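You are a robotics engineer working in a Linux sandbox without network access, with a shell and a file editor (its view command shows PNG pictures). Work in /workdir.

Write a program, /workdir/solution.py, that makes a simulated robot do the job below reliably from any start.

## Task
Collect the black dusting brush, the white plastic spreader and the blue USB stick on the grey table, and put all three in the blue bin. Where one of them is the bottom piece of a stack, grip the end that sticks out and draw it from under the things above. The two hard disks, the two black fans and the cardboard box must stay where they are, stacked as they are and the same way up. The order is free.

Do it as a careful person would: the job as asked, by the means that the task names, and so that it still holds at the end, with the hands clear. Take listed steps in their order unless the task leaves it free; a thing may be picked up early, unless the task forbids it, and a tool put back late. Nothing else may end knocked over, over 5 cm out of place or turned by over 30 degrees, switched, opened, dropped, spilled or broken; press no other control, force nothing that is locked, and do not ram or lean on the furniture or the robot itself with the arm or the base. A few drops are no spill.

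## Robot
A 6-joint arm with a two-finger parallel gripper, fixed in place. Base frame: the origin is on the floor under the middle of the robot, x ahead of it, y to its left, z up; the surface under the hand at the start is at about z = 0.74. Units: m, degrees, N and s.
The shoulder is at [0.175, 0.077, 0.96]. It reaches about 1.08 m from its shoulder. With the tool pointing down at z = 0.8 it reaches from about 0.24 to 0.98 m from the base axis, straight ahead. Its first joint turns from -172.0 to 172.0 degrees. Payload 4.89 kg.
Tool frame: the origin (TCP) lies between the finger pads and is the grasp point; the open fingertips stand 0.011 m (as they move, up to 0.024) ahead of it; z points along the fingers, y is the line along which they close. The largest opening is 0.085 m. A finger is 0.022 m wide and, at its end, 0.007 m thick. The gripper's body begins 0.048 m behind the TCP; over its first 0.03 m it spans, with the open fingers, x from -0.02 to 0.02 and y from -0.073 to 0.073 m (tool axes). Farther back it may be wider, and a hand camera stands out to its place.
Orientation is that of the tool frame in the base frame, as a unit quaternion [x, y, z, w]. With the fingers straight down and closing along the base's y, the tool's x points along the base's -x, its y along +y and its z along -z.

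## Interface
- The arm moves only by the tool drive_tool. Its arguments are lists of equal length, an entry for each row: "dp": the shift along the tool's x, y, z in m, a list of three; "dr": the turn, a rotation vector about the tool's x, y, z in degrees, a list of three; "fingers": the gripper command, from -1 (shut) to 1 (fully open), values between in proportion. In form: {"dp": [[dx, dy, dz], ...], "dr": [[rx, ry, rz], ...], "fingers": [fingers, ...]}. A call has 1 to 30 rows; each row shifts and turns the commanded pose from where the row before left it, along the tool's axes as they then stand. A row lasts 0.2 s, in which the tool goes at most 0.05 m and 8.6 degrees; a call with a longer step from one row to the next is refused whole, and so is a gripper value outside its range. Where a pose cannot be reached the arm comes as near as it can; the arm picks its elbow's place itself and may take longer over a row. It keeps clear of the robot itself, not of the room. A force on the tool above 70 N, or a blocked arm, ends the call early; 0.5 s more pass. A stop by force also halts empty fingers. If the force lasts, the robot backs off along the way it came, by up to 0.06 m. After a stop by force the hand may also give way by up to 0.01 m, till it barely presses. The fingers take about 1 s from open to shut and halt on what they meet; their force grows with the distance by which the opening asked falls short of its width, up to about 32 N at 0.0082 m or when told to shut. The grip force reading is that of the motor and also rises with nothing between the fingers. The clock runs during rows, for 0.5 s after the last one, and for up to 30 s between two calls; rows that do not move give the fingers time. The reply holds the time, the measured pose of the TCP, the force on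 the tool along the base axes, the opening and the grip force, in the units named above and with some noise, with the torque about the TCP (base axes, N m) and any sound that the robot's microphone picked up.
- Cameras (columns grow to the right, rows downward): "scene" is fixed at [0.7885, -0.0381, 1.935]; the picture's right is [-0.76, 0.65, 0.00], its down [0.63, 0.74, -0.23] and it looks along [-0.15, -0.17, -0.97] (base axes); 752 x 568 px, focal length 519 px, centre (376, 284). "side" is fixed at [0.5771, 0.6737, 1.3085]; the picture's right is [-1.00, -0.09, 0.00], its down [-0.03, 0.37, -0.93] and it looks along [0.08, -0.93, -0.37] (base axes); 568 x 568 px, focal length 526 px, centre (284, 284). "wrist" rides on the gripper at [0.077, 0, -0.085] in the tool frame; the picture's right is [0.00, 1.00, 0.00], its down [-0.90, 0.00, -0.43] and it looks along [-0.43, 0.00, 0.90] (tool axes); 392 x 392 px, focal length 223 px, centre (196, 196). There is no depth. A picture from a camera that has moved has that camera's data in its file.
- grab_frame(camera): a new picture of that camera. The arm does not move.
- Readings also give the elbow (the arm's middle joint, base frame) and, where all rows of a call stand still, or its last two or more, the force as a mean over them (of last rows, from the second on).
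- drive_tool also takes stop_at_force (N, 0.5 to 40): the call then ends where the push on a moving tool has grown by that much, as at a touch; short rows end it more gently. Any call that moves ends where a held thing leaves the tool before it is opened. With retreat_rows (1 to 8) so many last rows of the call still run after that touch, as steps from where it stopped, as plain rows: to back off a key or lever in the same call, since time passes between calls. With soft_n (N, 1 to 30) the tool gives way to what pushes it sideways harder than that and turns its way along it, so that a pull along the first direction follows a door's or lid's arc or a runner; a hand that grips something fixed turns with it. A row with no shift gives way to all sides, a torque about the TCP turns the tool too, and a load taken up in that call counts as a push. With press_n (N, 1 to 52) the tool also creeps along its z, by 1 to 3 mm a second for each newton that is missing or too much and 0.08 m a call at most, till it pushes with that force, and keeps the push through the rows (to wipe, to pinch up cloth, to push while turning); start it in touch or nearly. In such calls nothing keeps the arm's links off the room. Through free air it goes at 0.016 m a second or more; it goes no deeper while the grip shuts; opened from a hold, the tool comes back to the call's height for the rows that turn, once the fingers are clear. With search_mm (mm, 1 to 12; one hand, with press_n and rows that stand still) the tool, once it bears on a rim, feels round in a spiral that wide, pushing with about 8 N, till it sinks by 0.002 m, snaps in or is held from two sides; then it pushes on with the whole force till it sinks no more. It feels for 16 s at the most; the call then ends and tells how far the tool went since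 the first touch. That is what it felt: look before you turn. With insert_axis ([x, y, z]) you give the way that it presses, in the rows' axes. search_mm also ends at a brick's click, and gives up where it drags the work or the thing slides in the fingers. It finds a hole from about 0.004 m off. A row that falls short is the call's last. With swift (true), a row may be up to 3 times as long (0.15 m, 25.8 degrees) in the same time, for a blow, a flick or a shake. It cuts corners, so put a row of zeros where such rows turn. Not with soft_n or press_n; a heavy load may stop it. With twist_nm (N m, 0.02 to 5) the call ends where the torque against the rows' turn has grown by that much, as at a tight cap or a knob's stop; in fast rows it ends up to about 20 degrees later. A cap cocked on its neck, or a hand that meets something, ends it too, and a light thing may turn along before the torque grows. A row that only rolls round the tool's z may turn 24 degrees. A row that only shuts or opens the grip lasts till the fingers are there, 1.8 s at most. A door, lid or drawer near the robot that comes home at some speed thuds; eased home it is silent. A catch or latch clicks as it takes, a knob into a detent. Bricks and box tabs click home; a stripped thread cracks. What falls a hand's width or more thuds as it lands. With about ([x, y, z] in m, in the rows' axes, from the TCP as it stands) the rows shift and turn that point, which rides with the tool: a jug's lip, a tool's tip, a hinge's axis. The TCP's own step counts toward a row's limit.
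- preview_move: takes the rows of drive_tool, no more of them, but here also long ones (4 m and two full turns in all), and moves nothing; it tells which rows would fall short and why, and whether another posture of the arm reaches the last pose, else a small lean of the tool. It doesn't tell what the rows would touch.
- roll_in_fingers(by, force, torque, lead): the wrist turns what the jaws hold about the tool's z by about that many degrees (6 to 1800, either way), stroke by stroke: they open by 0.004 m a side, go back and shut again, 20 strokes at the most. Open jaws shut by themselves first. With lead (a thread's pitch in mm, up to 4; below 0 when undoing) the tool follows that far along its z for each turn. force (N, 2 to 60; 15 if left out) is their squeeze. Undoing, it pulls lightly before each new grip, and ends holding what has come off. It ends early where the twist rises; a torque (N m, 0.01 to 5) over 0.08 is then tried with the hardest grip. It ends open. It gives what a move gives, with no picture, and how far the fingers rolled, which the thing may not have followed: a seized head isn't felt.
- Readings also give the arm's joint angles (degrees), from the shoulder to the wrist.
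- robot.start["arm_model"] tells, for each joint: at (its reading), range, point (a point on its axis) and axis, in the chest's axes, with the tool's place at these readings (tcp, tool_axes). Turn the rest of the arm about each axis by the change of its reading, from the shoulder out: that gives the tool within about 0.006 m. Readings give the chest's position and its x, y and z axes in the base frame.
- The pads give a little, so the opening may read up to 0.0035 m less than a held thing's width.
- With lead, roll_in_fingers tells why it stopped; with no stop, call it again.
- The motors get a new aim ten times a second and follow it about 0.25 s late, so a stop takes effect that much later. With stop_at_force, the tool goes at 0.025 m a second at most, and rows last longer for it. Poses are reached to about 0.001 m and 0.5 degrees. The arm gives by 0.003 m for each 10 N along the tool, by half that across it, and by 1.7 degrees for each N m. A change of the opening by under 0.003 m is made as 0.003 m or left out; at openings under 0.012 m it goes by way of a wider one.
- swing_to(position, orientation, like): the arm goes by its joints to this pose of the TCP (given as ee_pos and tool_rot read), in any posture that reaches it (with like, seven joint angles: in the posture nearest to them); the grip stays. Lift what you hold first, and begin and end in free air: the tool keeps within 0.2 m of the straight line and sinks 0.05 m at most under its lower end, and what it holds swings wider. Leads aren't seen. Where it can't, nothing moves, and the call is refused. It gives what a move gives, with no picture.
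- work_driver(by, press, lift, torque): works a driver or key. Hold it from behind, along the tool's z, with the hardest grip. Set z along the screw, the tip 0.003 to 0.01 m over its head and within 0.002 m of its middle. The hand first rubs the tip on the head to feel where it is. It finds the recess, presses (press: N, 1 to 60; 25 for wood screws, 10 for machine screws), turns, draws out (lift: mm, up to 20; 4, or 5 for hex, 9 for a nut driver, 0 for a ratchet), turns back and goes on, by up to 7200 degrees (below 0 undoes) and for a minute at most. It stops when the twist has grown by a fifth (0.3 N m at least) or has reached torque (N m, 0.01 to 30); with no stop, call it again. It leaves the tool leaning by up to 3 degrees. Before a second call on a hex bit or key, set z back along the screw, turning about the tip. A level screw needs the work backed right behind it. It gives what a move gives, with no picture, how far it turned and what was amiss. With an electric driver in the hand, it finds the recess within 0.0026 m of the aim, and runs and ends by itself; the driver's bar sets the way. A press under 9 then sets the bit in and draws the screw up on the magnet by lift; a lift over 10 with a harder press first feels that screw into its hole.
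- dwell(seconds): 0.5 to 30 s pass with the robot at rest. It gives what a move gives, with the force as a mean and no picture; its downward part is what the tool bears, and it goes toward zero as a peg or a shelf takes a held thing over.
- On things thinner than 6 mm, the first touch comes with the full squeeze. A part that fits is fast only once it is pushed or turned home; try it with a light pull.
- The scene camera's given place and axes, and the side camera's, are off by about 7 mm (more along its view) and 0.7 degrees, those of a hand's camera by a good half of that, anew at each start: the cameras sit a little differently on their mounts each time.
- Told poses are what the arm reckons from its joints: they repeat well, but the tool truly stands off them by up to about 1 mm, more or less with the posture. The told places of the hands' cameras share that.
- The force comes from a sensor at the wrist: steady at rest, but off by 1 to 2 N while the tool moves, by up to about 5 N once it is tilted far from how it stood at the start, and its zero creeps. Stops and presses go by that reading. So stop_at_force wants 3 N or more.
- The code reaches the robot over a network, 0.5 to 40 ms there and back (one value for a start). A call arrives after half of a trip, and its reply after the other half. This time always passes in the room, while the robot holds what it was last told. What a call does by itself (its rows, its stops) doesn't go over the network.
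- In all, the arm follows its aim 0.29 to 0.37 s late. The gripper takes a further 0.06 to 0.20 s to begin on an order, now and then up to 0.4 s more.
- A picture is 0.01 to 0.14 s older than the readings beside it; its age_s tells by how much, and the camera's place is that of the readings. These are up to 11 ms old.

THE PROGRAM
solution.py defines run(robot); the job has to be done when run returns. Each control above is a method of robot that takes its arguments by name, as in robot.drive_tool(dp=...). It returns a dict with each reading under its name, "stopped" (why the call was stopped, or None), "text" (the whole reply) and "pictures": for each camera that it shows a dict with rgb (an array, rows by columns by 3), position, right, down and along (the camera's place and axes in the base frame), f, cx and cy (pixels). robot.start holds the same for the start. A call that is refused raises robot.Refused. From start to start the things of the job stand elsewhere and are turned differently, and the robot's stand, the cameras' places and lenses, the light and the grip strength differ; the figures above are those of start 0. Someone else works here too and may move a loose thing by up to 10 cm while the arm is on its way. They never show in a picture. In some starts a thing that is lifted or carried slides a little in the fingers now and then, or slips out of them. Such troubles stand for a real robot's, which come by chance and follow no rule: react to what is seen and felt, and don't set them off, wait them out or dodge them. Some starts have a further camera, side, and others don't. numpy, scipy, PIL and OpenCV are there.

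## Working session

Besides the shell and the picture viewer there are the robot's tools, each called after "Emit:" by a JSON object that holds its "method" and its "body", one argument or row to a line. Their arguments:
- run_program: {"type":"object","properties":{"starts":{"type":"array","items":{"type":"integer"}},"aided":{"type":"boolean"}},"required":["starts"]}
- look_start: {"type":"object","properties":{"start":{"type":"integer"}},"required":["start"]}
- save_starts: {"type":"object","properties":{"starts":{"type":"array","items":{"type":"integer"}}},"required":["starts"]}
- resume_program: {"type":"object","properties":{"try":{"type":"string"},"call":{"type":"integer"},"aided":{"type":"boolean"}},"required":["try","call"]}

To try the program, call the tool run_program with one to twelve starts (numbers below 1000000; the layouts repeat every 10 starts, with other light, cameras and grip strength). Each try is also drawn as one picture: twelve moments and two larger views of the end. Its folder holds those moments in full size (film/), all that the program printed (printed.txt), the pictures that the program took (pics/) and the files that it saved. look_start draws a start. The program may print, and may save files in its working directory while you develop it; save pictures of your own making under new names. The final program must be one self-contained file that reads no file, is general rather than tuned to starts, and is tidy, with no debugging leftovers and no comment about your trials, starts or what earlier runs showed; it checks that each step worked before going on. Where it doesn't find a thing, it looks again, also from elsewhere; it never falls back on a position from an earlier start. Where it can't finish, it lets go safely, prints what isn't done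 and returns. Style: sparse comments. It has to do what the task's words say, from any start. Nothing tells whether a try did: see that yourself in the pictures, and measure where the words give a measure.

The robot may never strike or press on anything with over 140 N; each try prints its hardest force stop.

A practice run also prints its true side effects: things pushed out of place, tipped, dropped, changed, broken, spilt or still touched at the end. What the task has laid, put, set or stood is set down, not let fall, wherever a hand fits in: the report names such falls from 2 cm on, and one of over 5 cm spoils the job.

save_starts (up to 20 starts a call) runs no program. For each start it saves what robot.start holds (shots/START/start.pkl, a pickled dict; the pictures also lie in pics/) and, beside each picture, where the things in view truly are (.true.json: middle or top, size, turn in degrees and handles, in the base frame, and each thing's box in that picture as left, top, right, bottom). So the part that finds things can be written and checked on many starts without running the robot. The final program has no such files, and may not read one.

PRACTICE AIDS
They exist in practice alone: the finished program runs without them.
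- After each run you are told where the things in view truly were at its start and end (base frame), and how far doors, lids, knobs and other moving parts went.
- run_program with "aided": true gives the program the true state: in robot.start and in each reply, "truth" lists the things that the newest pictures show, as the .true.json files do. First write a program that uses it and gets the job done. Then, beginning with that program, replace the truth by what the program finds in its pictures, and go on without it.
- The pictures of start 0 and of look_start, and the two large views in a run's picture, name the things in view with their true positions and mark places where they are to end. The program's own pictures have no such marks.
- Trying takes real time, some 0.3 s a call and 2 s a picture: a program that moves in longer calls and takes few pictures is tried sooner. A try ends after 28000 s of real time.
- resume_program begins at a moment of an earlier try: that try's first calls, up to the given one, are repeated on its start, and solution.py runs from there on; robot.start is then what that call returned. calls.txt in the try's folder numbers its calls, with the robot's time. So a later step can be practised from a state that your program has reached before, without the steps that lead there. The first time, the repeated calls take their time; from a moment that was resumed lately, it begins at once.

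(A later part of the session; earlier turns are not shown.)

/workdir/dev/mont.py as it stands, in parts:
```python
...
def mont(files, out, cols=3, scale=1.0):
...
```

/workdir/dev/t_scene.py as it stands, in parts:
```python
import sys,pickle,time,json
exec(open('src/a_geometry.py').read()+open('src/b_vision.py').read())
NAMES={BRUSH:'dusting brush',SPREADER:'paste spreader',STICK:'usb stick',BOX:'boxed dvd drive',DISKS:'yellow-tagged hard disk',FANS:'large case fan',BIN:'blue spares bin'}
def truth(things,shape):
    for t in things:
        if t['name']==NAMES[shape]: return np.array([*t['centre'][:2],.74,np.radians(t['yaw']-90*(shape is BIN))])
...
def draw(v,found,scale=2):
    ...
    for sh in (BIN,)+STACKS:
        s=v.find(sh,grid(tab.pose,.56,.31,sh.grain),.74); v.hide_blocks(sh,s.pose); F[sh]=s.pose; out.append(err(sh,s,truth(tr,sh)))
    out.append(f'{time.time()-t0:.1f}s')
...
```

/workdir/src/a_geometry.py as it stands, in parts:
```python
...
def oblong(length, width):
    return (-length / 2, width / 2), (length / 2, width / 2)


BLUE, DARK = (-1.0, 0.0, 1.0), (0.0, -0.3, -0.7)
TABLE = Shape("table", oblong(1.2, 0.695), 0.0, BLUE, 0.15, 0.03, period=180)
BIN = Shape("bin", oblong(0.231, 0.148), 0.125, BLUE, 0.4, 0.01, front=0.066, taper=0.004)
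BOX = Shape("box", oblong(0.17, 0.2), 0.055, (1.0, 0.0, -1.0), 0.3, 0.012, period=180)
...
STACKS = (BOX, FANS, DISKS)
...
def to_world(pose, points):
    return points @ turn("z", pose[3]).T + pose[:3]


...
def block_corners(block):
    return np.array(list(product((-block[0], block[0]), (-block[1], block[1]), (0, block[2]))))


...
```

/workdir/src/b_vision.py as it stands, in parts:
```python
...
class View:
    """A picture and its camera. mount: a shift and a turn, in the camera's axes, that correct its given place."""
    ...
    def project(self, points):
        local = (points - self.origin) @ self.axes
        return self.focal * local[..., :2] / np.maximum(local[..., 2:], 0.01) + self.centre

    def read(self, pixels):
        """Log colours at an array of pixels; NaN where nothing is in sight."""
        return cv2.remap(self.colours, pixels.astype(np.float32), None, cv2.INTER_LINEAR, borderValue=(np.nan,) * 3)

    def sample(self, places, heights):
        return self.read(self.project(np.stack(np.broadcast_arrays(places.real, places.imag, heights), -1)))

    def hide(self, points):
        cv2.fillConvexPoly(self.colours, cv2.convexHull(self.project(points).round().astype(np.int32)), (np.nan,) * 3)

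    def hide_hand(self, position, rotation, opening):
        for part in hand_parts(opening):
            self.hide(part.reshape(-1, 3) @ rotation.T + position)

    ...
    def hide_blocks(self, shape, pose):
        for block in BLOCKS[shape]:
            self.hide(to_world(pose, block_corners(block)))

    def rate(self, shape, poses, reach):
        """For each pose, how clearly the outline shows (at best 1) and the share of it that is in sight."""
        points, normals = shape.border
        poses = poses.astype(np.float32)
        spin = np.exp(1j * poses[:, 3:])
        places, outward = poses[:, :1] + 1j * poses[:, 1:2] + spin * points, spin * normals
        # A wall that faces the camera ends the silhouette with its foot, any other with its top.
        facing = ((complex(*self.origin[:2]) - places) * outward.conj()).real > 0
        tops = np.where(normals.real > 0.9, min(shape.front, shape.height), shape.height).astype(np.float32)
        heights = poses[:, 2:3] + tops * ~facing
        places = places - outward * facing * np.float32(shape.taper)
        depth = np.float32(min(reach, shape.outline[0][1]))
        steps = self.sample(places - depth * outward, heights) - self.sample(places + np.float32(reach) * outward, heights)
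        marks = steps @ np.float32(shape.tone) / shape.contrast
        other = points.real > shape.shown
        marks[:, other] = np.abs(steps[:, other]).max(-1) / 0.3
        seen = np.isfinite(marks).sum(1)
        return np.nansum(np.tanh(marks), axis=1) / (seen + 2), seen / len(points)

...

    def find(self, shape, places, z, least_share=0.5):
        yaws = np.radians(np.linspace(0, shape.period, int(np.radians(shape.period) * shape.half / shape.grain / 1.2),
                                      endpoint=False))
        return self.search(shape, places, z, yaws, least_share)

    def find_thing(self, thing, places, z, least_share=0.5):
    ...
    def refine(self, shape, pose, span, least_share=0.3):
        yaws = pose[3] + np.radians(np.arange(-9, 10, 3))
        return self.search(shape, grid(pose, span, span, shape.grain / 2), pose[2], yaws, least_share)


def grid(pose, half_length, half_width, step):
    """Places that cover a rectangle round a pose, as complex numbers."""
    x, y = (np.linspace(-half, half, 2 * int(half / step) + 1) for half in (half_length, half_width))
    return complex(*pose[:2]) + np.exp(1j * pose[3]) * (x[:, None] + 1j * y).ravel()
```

View /tmp/m.png

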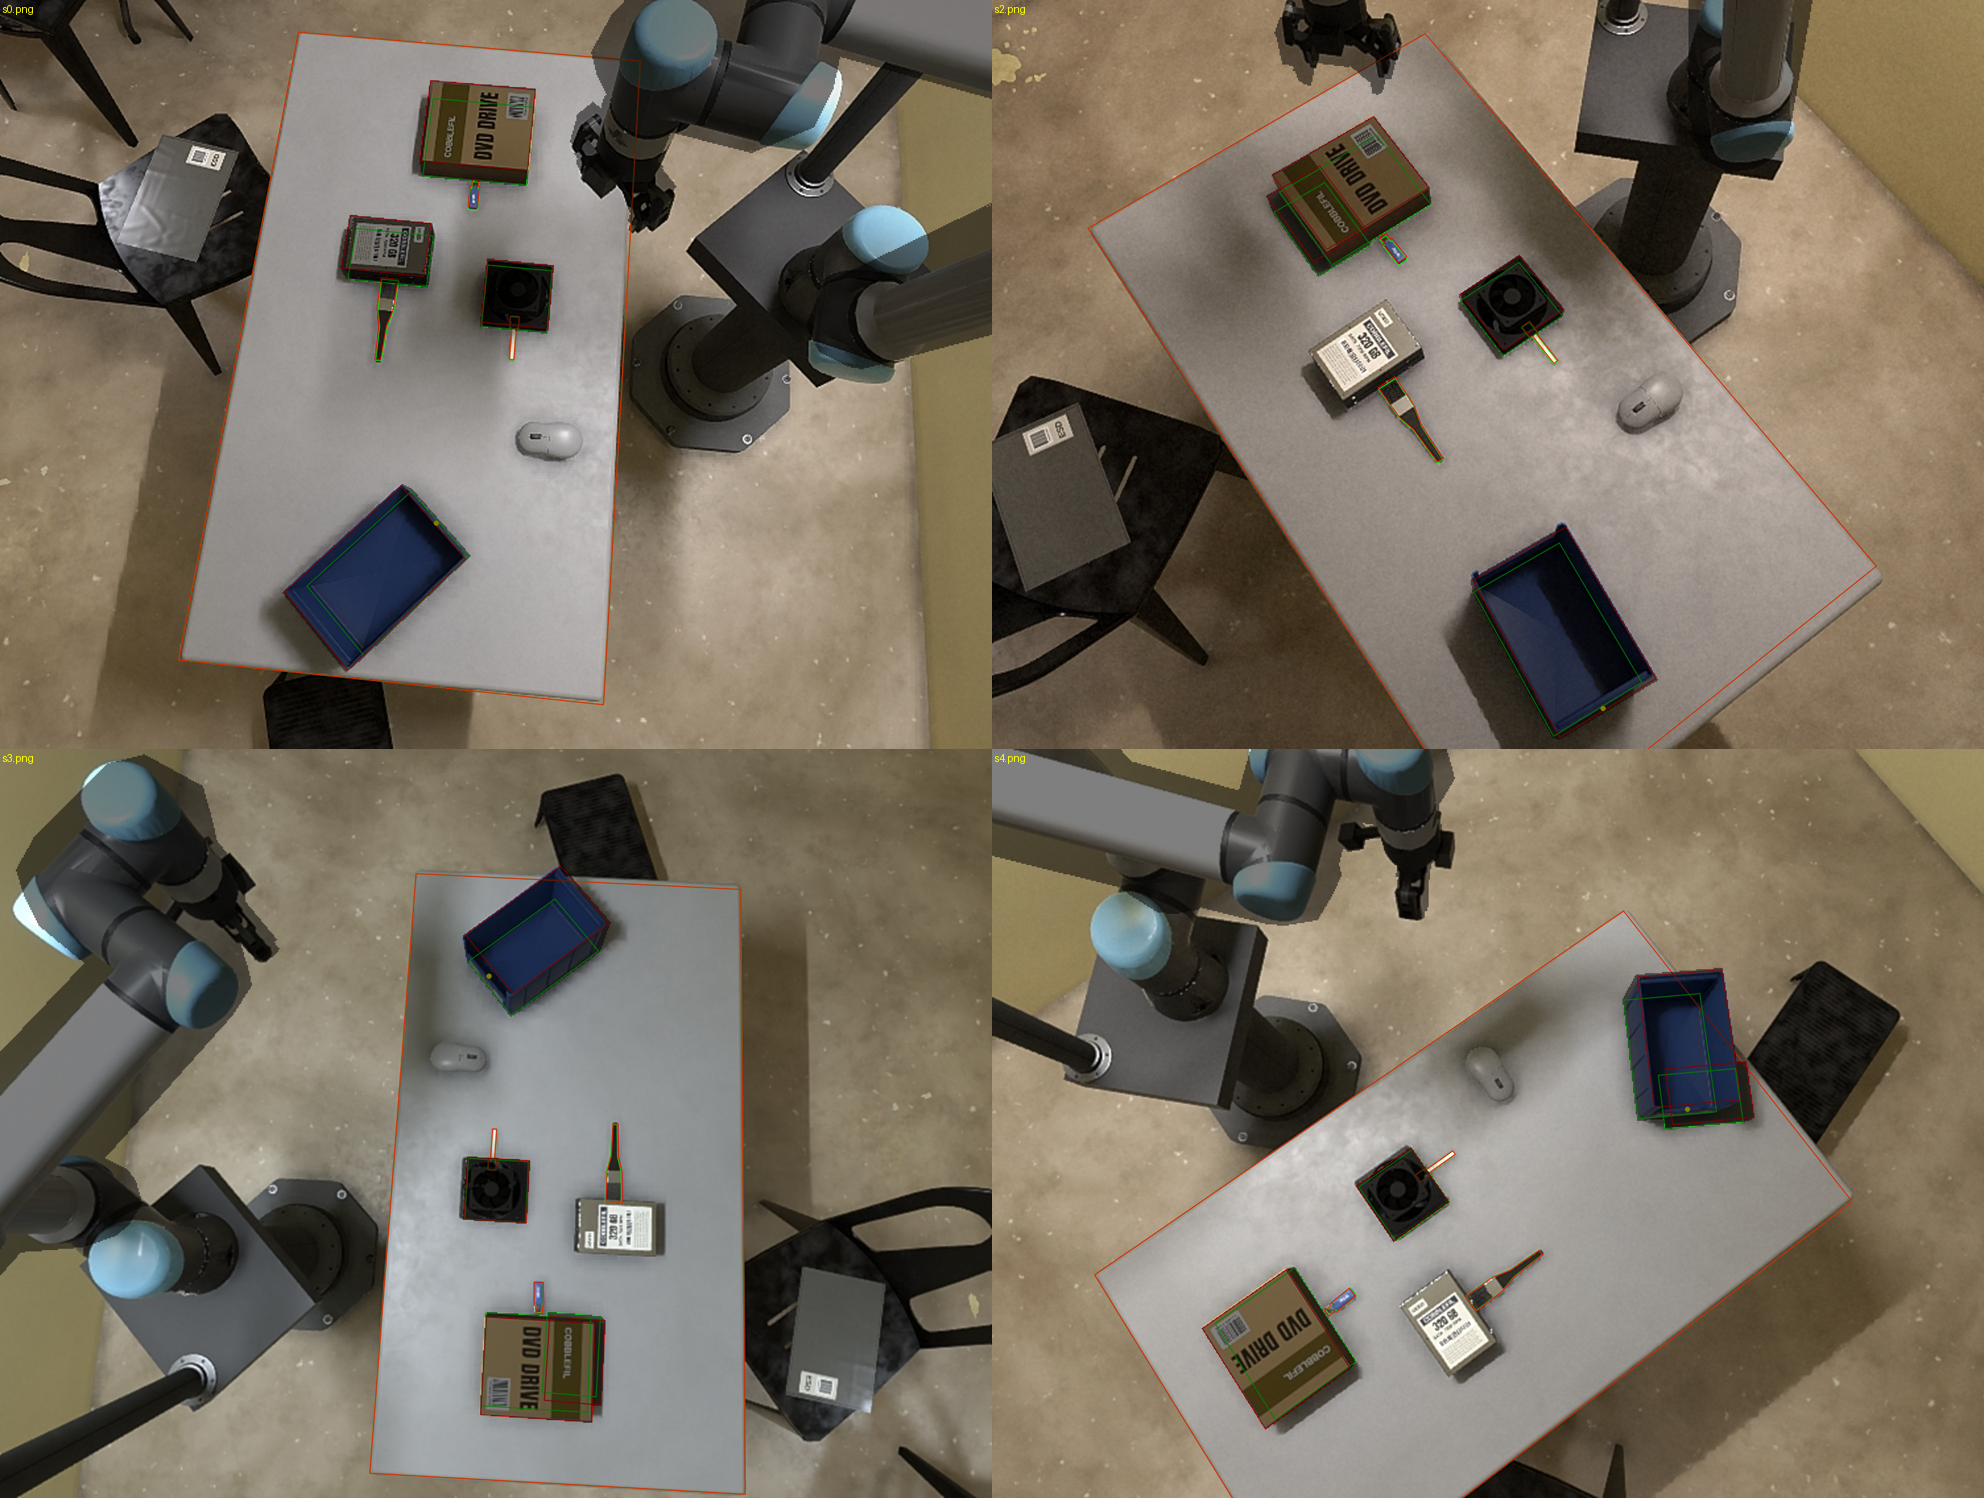

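```bash
cd /workdir && cat > dev/data.py <<'E'
import sys,pickle,time,json
exec(open('dev/t_scene.py').read().split("if __name__")[0])
REF={0:[-0.5,1.9,-4.9,0.40,-0.10,0.07],1:[0.7,2.7,-0.4,0.07,-0.02,-0.11],7:[2.0,0.1,-0.4,0.22,-0.04,-0.01],9:[-2.6,0.1,-10.8,0.26,-0.19,0.1]}
REF={k:np.r_[np.array(v[:3])*1e-3,np.radians(v[3:])] for k,v in REF.items()}
def frames(run,cam='wrist'):
    L=pickle.load(open(f'runs/{run}/log.pkl','rb')); T={}
    for i,(n,k,r) in enumerate(L):
        if 'ee_pos' in r: st=r
        for t in r.get('truth',[]): T[t['name']]=t
        if cam in r.get('pictures',{}): yield i,r['pictures'][cam],st,list(T.values()),L[0][2]
def tool(st): return np.array(st['ee_pos']),Rotation.from_quat(st['tool_rot']).as_matrix(),st['opening']
E
cat > /tmp/b.py <<'E'
exec(open('dev/data.py').read()); from dev.mont import mont
ims=[]
for n in (0,1,7,9):
    c=0
    for i,p,st,T,s0 in frames(f'005_start{n}'):
        b=truth(T,BIN); P,R,o=tool(st)
        if b is not None and np.linalg.norm(P[:2]-b[:2])<.12 and P[2]>.92 and o>.01 and o<.024 and c<2:
            v=View(p,REF[n]); v.hide_hand(P,R,o); ims.append(draw(v,{BIN:b},1.25)); c+=1
mont(ims,'/tmp/m.png',4)
E
PYTHONPATH=. python /tmp/b.py
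```

```text
Traceback (most recent call last):
  File "/tmp/b.py", line 1, in <module>
    exec(open('dev/data.py').read()); from dev.mont import mont
    ~~~~^^^^^^^^^^^^^^^^^^^^^^^^^^^^
  File "<string>", line 2, in <module>
  File "<string>", line 2, in <module>
  File "<string>", line 6, in <module>
ModuleNotFoundError: No module named 'cv2'
```

View /tmp/m.png

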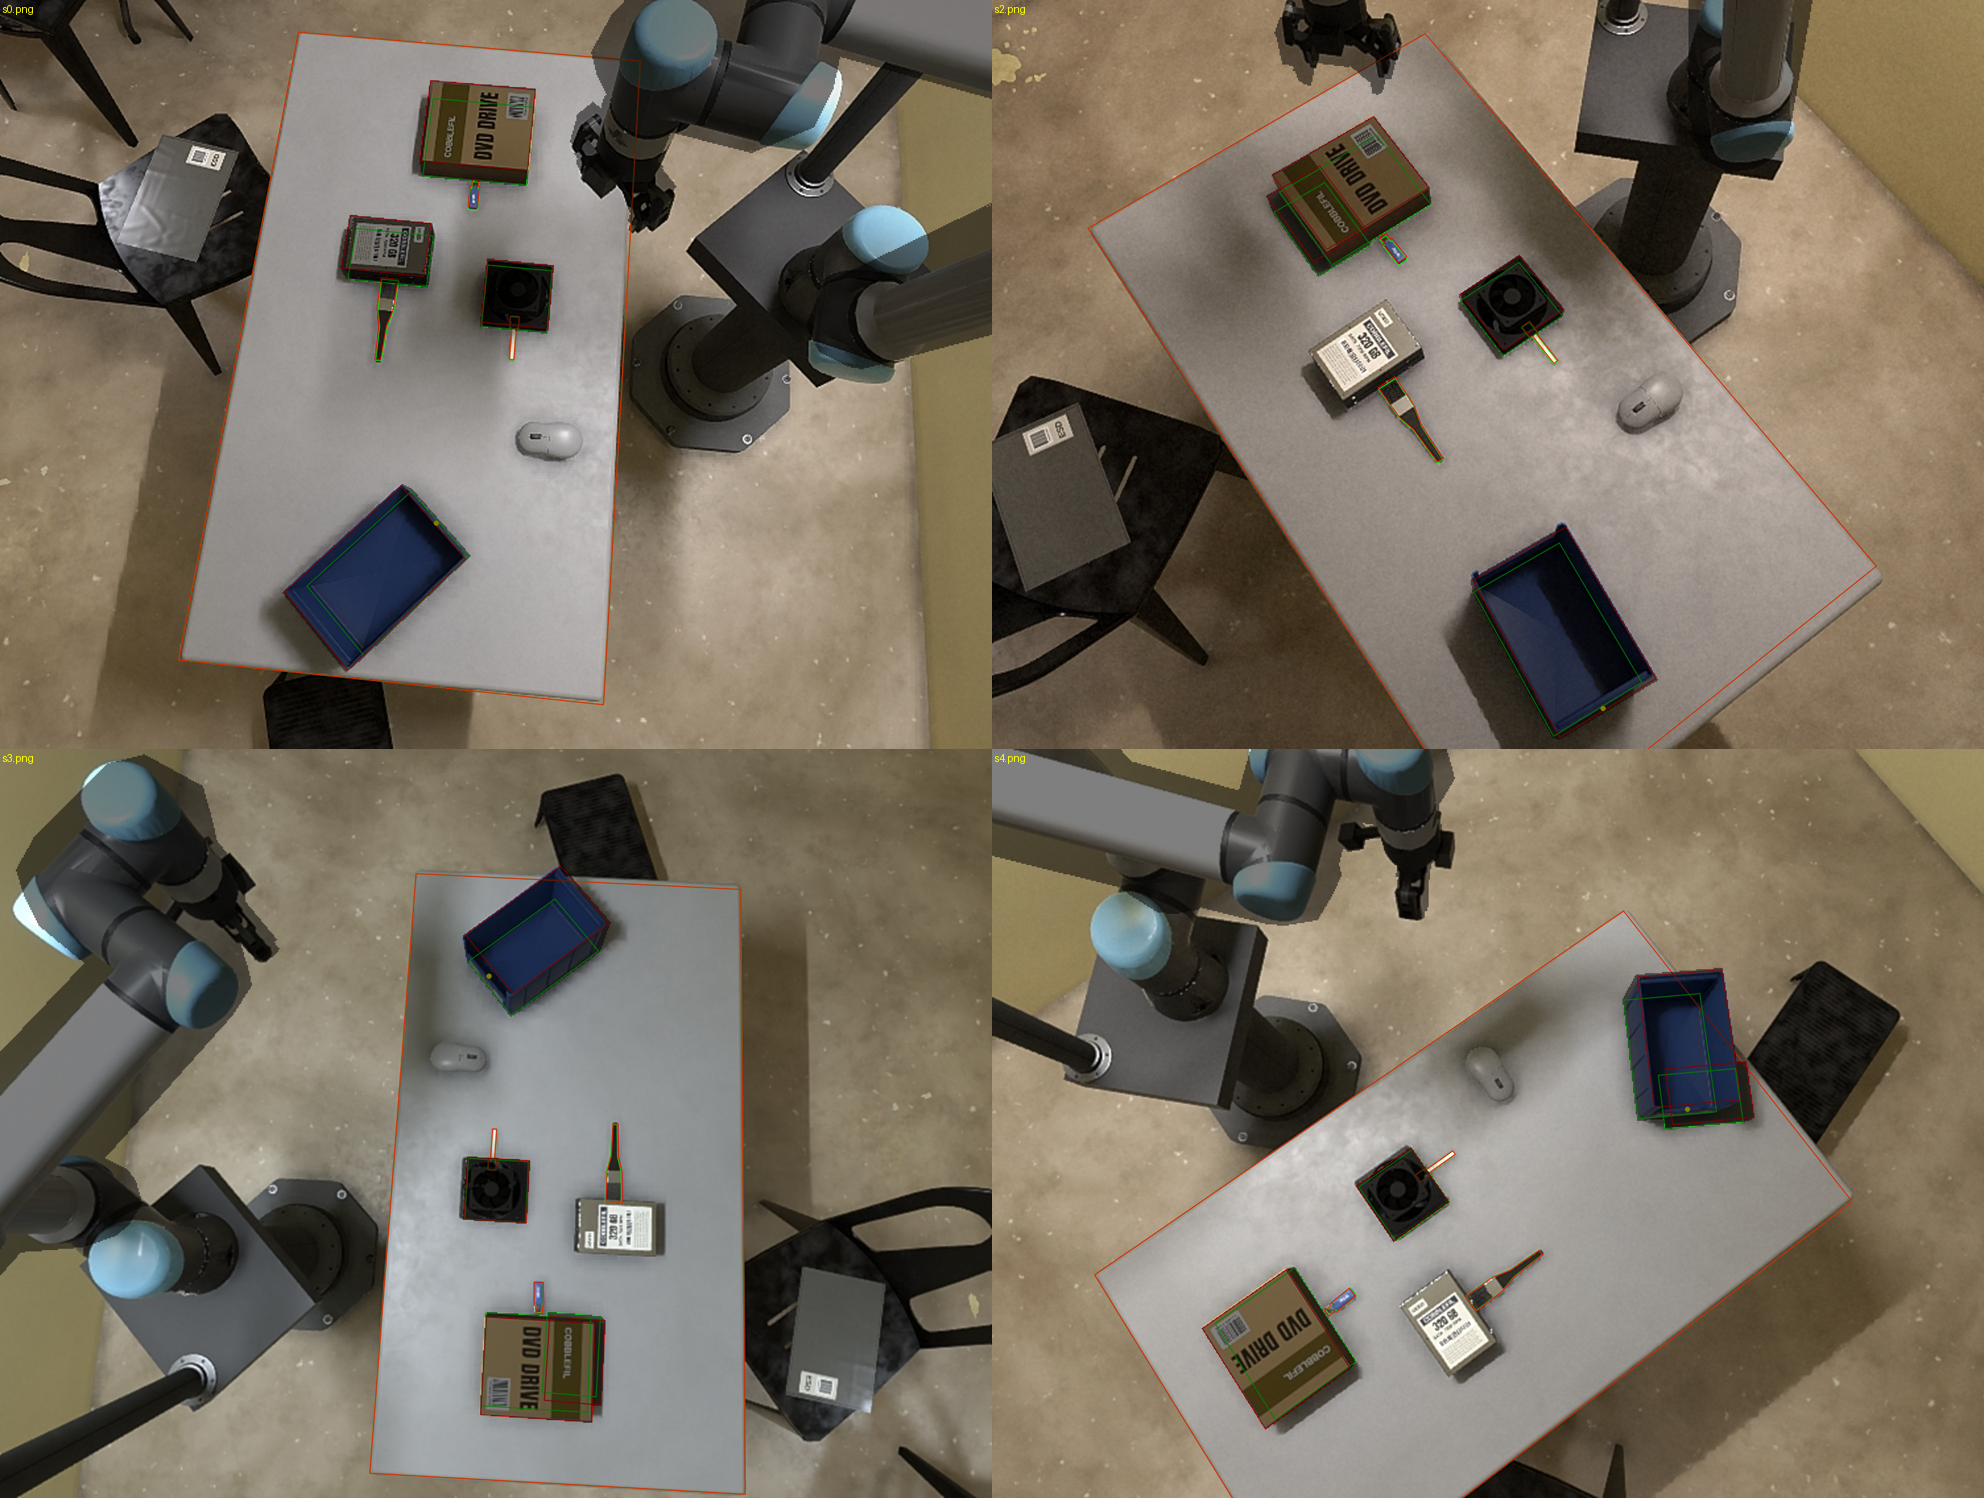

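```bash
cd /workdir && sed -i "1s/.*/exec(open('dev\/data.py').read())/" /tmp/b.py && echo "sys.path.insert(0,'dev'); from mont import mont" >> dev/data.py && rm -f /tmp/m.png && python /tmp/b.py && ls -la /tmp/m.png
```

```text
-rw-r--r-- 1 agent agent 2323320 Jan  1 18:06 /tmp/m.png
```

View /tmp/m.png

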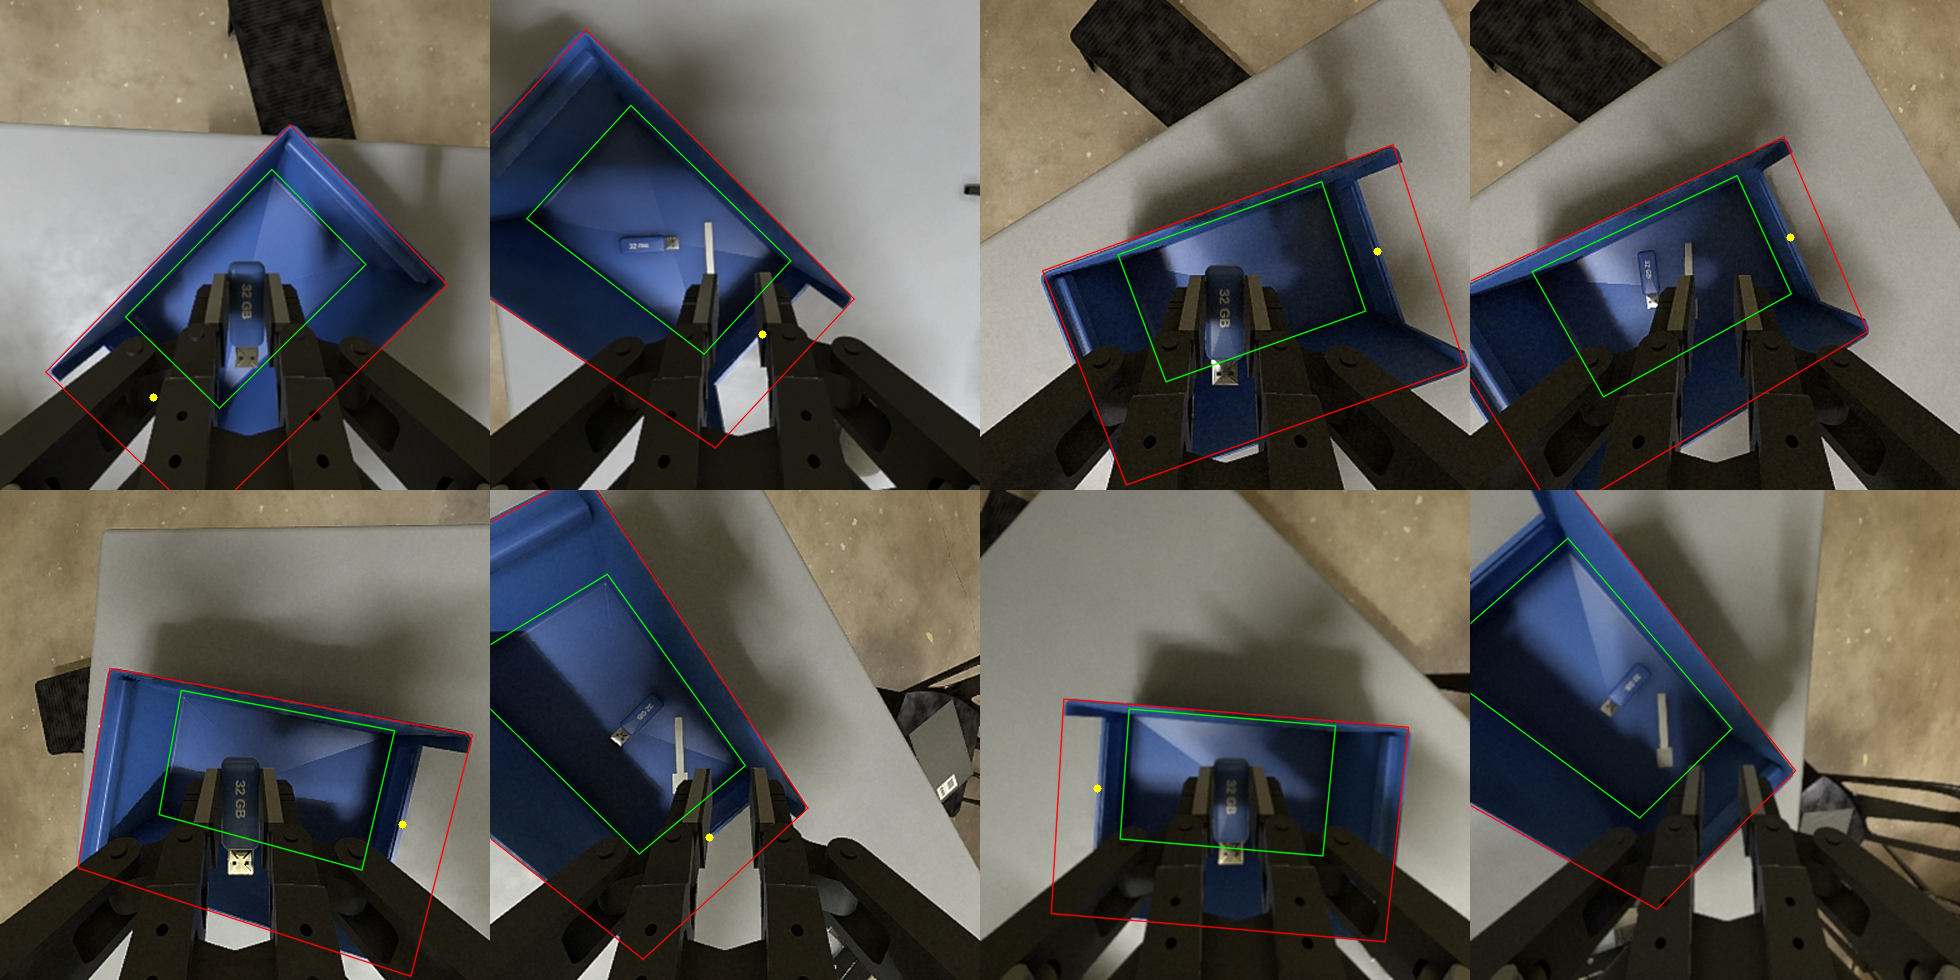

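```bash
cd /workdir && python - <<'E'
s=open('src/a_geometry.py').read()
s=s.replace('oblong(0.231, 0.148)','oblong(0.229, 0.145)')
open('src/a_geometry.py','w').write(s)
s=open('src/b_vision.py').read()
s=s.replace('''        heights = poses[:, 2:3] + tops * ~facing
        places = places - outward * facing * np.float32(shape.taper)
''','''        heights = tops * ~facing
        if shape.taper:
            places -= outward * shape.taper * (1 - heights / shape.height)
        heights += poses[:, 2:3]
''')
s=s.replace('''    def hide(self, points):
        cv2.fillConvexPoly(self.colours, cv2.convexHull(self.project(points).round().astype(np.int32)), (np.nan,) * 3)
''','''    def paint(self, image, points, value):
        cv2.fillConvexPoly(image, cv2.convexHull(self.project(points).round().astype(np.int32)), value)

    def hide(self, points):
        self.paint(self.colours, points, (np.nan,) * 3)
''')
s=s.replace('''    def find(self, shape, places, z, least_share=0.5):
''','''    def find(self, shape, places, z, least_share=0.5):
        if shape in STACKS:
            patch = self.sample(places[:, None] + grid(np.zeros(4), 0.03, 0.03, 0.01), z + shape.height).mean(-1)
            places = places[np.isfinite(patch).mean(1) > 0.6]
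''')
s=s.replace('''

def grid(''','''
    def face_bin(self, sighting, span):
        """Of the two ways round that the bin may stand, the one whose walls cover the blue in the picture best."""
        def cover(candidate):
            x, y = BIN.outline[-1]
            corners = np.array([(x, y), (-x, y), (-x, -y), (x, -y), (x, y)])
            mask = np.zeros(blue.shape, np.uint8)
            for ends, top in zip(zip(corners, corners[1:]), (BIN.height,) * 3 + (BIN.front,)):
                wall = [(*(end - np.sign(end) * BIN.taper * (1 - z / BIN.height)), z) for end in ends for z in (0, top)]
                self.paint(mask, to_world(candidate.pose, np.array(wall + [(0, 0, 0)])), 1)
            return np.nansum(blue * mask)

        blue = np.tanh((self.colours @ BLUE - 0.55) / 0.15)
        return max(sighting, self.refine(BIN, sighting.pose + (0, 0, 0, np.pi), span), key=cover)


def grid(''')
open('src/b_vision.py','w').write(s)
s=open('dev/t_scene.py').read()
s=s.replace("; v.hide_blocks(sh,s.pose); F[sh]","\n        if sh is BIN: s=v.face_bin(s,.03)\n        v.hide_blocks(sh,s.pose); F[sh]")
open('dev/t_scene.py','w').write(s)
E
python dev/t_scene.py $(seq 0 19)
```

```text
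0 tab 0.79/0.89 0.7s | bin 10,5,-1 0.89 | box 12,13,-1 0.80 | fans 11,9,-1 0.91 | disk 18,-0,0 0.70 | 4.4s | dust 5,5,-1 0.89 | spre 10,7,0 0.93 | USB  9,12,-0 0.87 5.4s
1 tab 0.68/0.86 0.7s | bin 5,-1,1 0.85 | box 8,-5,0 0.81 | fans 3,-1,-0 0.91 | disk 10,-2,0 0.74 | 3.4s | dust 2,-2,0 0.90 | spre 1,-1,1 0.93 | USB  4,-2,0 0.87 4.4s
2 tab 0.56/0.86 0.7s | bin -16,4,-0 0.79 | box -29,5,-1 0.83 | fans -24,5,0 0.83 | disk -2,-19,-0 0.66 | 3.3s | dust -22,5,-1 0.89 | spre -25,6,0 0.93 | USB  -27,4,1 0.83 4.2s
3 tab 0.67/1.00 0.7s | bin 3,2,0 0.69 | box 5,-6,0 0.80 | fans 8,-9,0 0.76 | disk 116,52,86 0.47 | 3.0s | dust -285,-260,-5 0.83 | spre -0,0,-0 0.92 | USB  3,-5,4 0.80 4.0s
4 tab 0.64/0.84 0.8s | bin -5,-8,0 0.76 | box -7,-7,-1 0.80 | fans 2,-12,-1 0.67 | disk 26,-1,-12 0.35 | 3.1s | dust -9,-9,-2 0.87 | spre -5,-7,-0 0.93 | USB  -7,-8,4 0.78 4.0s
5 tab 0.74/0.93 0.5s | bin -2,-10,1 0.90 | box 6,-16,1 0.83 | fans 2,-14,1 0.83 | disk 362,445,-35 0.51 | 2.5s | dust 2,-11,0 0.87 | spre 1,-14,1 0.93 | USB  3,-15,0 0.86 3.4s
6 tab 0.72/0.73 0.5s | bin 18,17,1 0.66 | box 21,17,1 0.80 | fans 25,9,-1 0.72 | disk 410,558,-73 0.59 | 2.6s | dust 17,17,-1 0.88 | spre 17,16,-0 0.93 | USB  20,16,2 0.86 3.5s
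7 tab 0.69/0.86 0.5s | bin -0,12,1 0.69 | box -15,5,-0 0.80 | fans -11,8,0 0.73 | disk 446,333,86 0.61 | 2.6s | dust -12,7,-1 0.90 | spre -12,9,0 0.93 | USB  -15,8,-3 0.76 3.5s
8 tab 0.50/0.98 0.5s | bin -17,17,1 0.73 | box -19,31,1 0.65 | fans -15,24,0 0.81 | disk 2,45,3 0.61 | 2.7s | dust -15,20,-1 0.88 | spre -14,21,2 0.93 | USB  -16,27,2 0.83 3.6s
9 tab 0.79/0.73 0.5s | bin 10,-12,0 0.71 | box 8,-14,-0 0.81 | fans 5,-11,-0 0.79 | disk 11,-16,0 0.65 | 2.7s | dust 4,-14,-0 0.90 | spre 4,-12,-0 0.93 | USB  5,-12,0 0.84 3.6s
10 tab 0.74/0.98 0.6s | bin 10,-16,1 0.88 | box 11,-14,-1 0.81 | fans 18,-21,-2 0.73 | disk 24,-27,3 0.62 | 2.7s | dust 8,-18,0 0.89 | spre 9,-15,-0 0.93 | USB  10,-13,1 0.88 3.6s
11 tab 0.68/0.82 0.5s | bin -7,-16,0 0.79 | box -1,-12,0 0.75 | fans -0,-15,0 0.76 | disk 405,351,85 0.50 | 2.6s | dust -3,-14,-1 0.91 | spre -3,-16,-1 0.93 | USB  -1,-11,-2 0.77 3.4s
12 tab 0.61/0.82 0.5s | bin -1,4,0 0.66 | box -9,-3,0 0.84 | fans -9,-2,-1 0.75 | disk 469,319,86 0.60 | 2.6s | dust -8,-1,-0 0.93 | spre -11,-1,-0 0.93 | USB  -10,-2,-2 0.83 3.5s
13 tab 0.70/0.91 0.5s | bin 16,8,1 0.88 | box 16,3,-0 0.82 | fans 14,2,-0 0.90 | disk 127,56,82 0.49 | 2.6s | dust -42,-59,88 0.85 | spre 12,4,0 0.93 | USB  13,2,2 0.85 3.4s
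14 tab 0.59/0.73 0.5s | bin 0,27,179 0.63 | box 13,11,1 0.78 | fans 12,8,-0 0.70 | disk 25,-29,78 0.34 | 2.5s | dust 9,10,-0 0.89 | spre 10,9,1 0.93 | USB  643,494,-180 0.83 3.3s
15 tab 0.65/0.86 0.5s | bin 2,-9,-0 0.68 | box 4,-9,0 0.84 | fans 5,-9,0 0.73 | disk 115,43,85 0.43 | 2.5s | dust -10,-144,-4 0.75 | spre 4,-7,1 0.93 | USB  2,-7,-3 0.78 3.3s
16 tab 0.64/0.59 0.5s | bin -2,-8,0 0.89 | box -2,-6,-1 0.80 | fans -2,-6,-0 0.77 | disk 11,-16,-1 0.57 | 2.6s | dust -5,-6,-0 0.92 | spre -5,-6,-1 0.93 | USB  -4,-5,-2 0.89 3.5s
17 tab 0.61/0.77 0.5s | bin 6,3,-0 0.73 | box 3,-2,1 0.77 | fans 4,-3,1 0.71 | disk 461,324,85 0.61 | 2.6s | dust 3,-2,-1 0.90 | spre 3,-2,1 0.93 | USB  3,-1,-1 0.74 3.5s
18 tab 0.57/0.70 0.5s | bin 3,0,1 0.59 | box 7,6,-0 0.80 | fans 4,2,0 0.82 | disk 5,6,1 0.83 | 2.7s | dust 2,3,-0 0.89 | spre 5,0,1 0.93 | USB  5,3,1 0.90 3.6s
19 tab 0.59/0.70 0.5s | bin 0,31,-0 0.74 | box 8,31,0 0.76 | fans 5,28,-0 0.68 | disk 345,205,-51 0.53 | 2.8s | dust 1,27,-1 0.89 | spre 3,29,0 0.93 | USB  6,30,7 0.81 3.6s
```

```bash
cd /workdir && cat > /tmp/b.py <<'E'
exec(open('dev/data.py').read())
ims=[]
for n in range(20):
    st=pickle.load(open(f'shots/{n}/start.pkl','rb')); tr=json.load(open(f'shots/{n}/pics/000_scene.true.json'))['things']
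    v=View(st['pictures']['scene'],np.zeros(6)); u=v.project(truth(tr,DISKS)[:3]+[0,0,.04]).astype(int)
    ims.append(cv2.getRectSubPix(st['pictures']['scene']['rgb'],(120,120),tuple(map(float,u))))
mont(ims,'/tmp/m.png',7,2)
E
python /tmp/b.py
```

```text
(no output)
```

View /tmp/m.png

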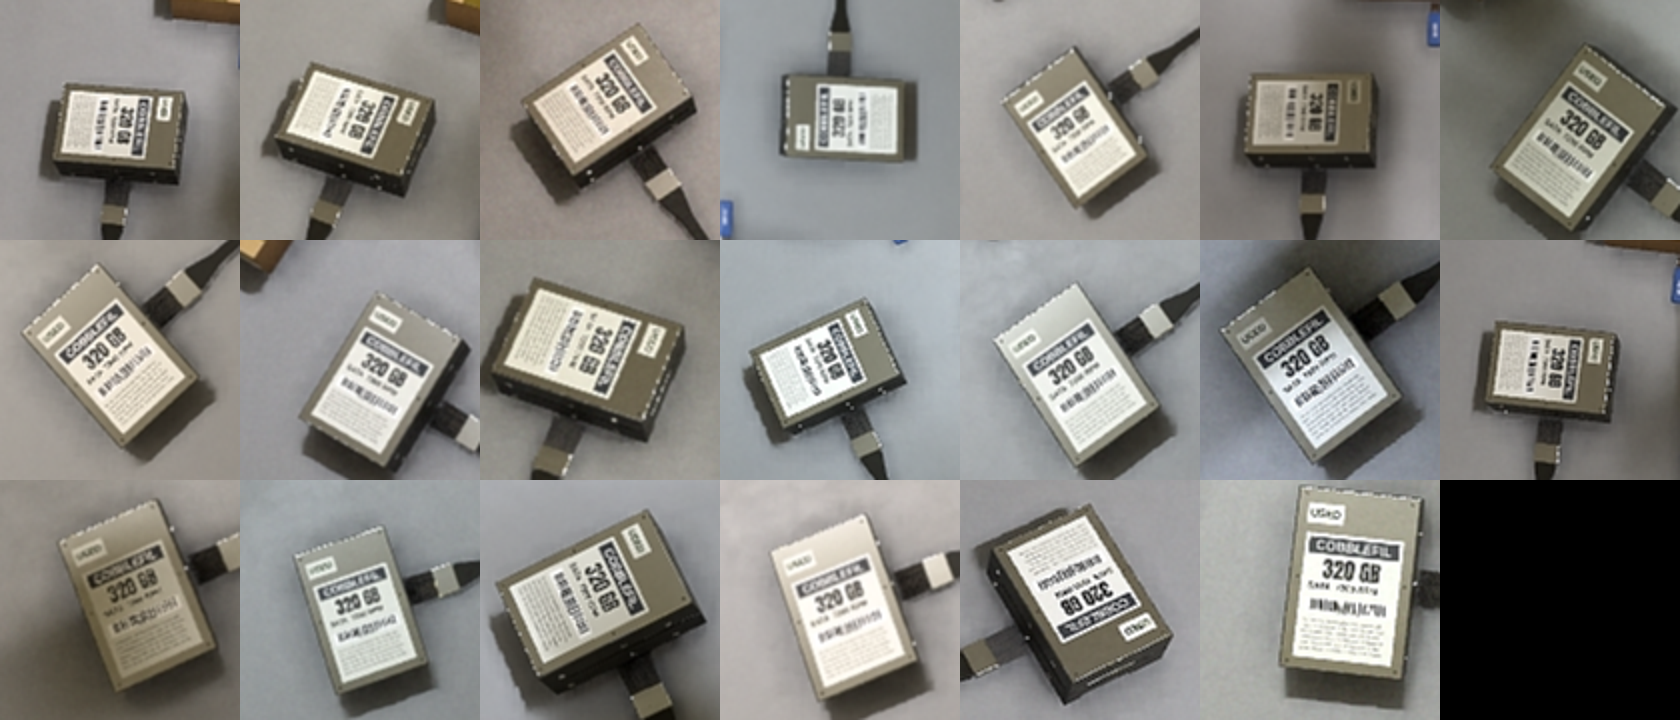

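```bash
cd /workdir && cat > /tmp/b.py <<'E'
exec(open('dev/data.py').read())
ims=[]
def rect(v,pose,z,h=.11,r=.0005):
    a=np.arange(-h,h,r); X,Y=np.meshgrid(a,-a); im=cv2.remap(v.picture['rgb'],v.project(to_world(pose,np.dstack([X,Y,0*X+z]))).astype(np.float32),None,cv2.INTER_CUBIC)
    for k in range(0,len(a),20): im[k,::4]=im[::4,k]=(255,0,0) if abs(a[k])>1e-6 else (0,255,0)
    return im
for n in (0,1,7,9):
    best=None
    for i,p,st,T,s0 in frames(f'005_start{n}'):
        b=truth(T,DISKS)
        if b is None: continue
        v=View(p,REF[n]); u=v.project(to_world(b,block_corners(BLOCKS[DISKS][0])))
        c=np.abs(u-(196,130)).max()
        if (best is None or c<best[0]) and i: best=(c,v,b)
    ims.append(rect(best[1],best[2],.053))
mont(ims,'/tmp/m.png',4)
E
python /tmp/b.py
```

```text
(no output)
```

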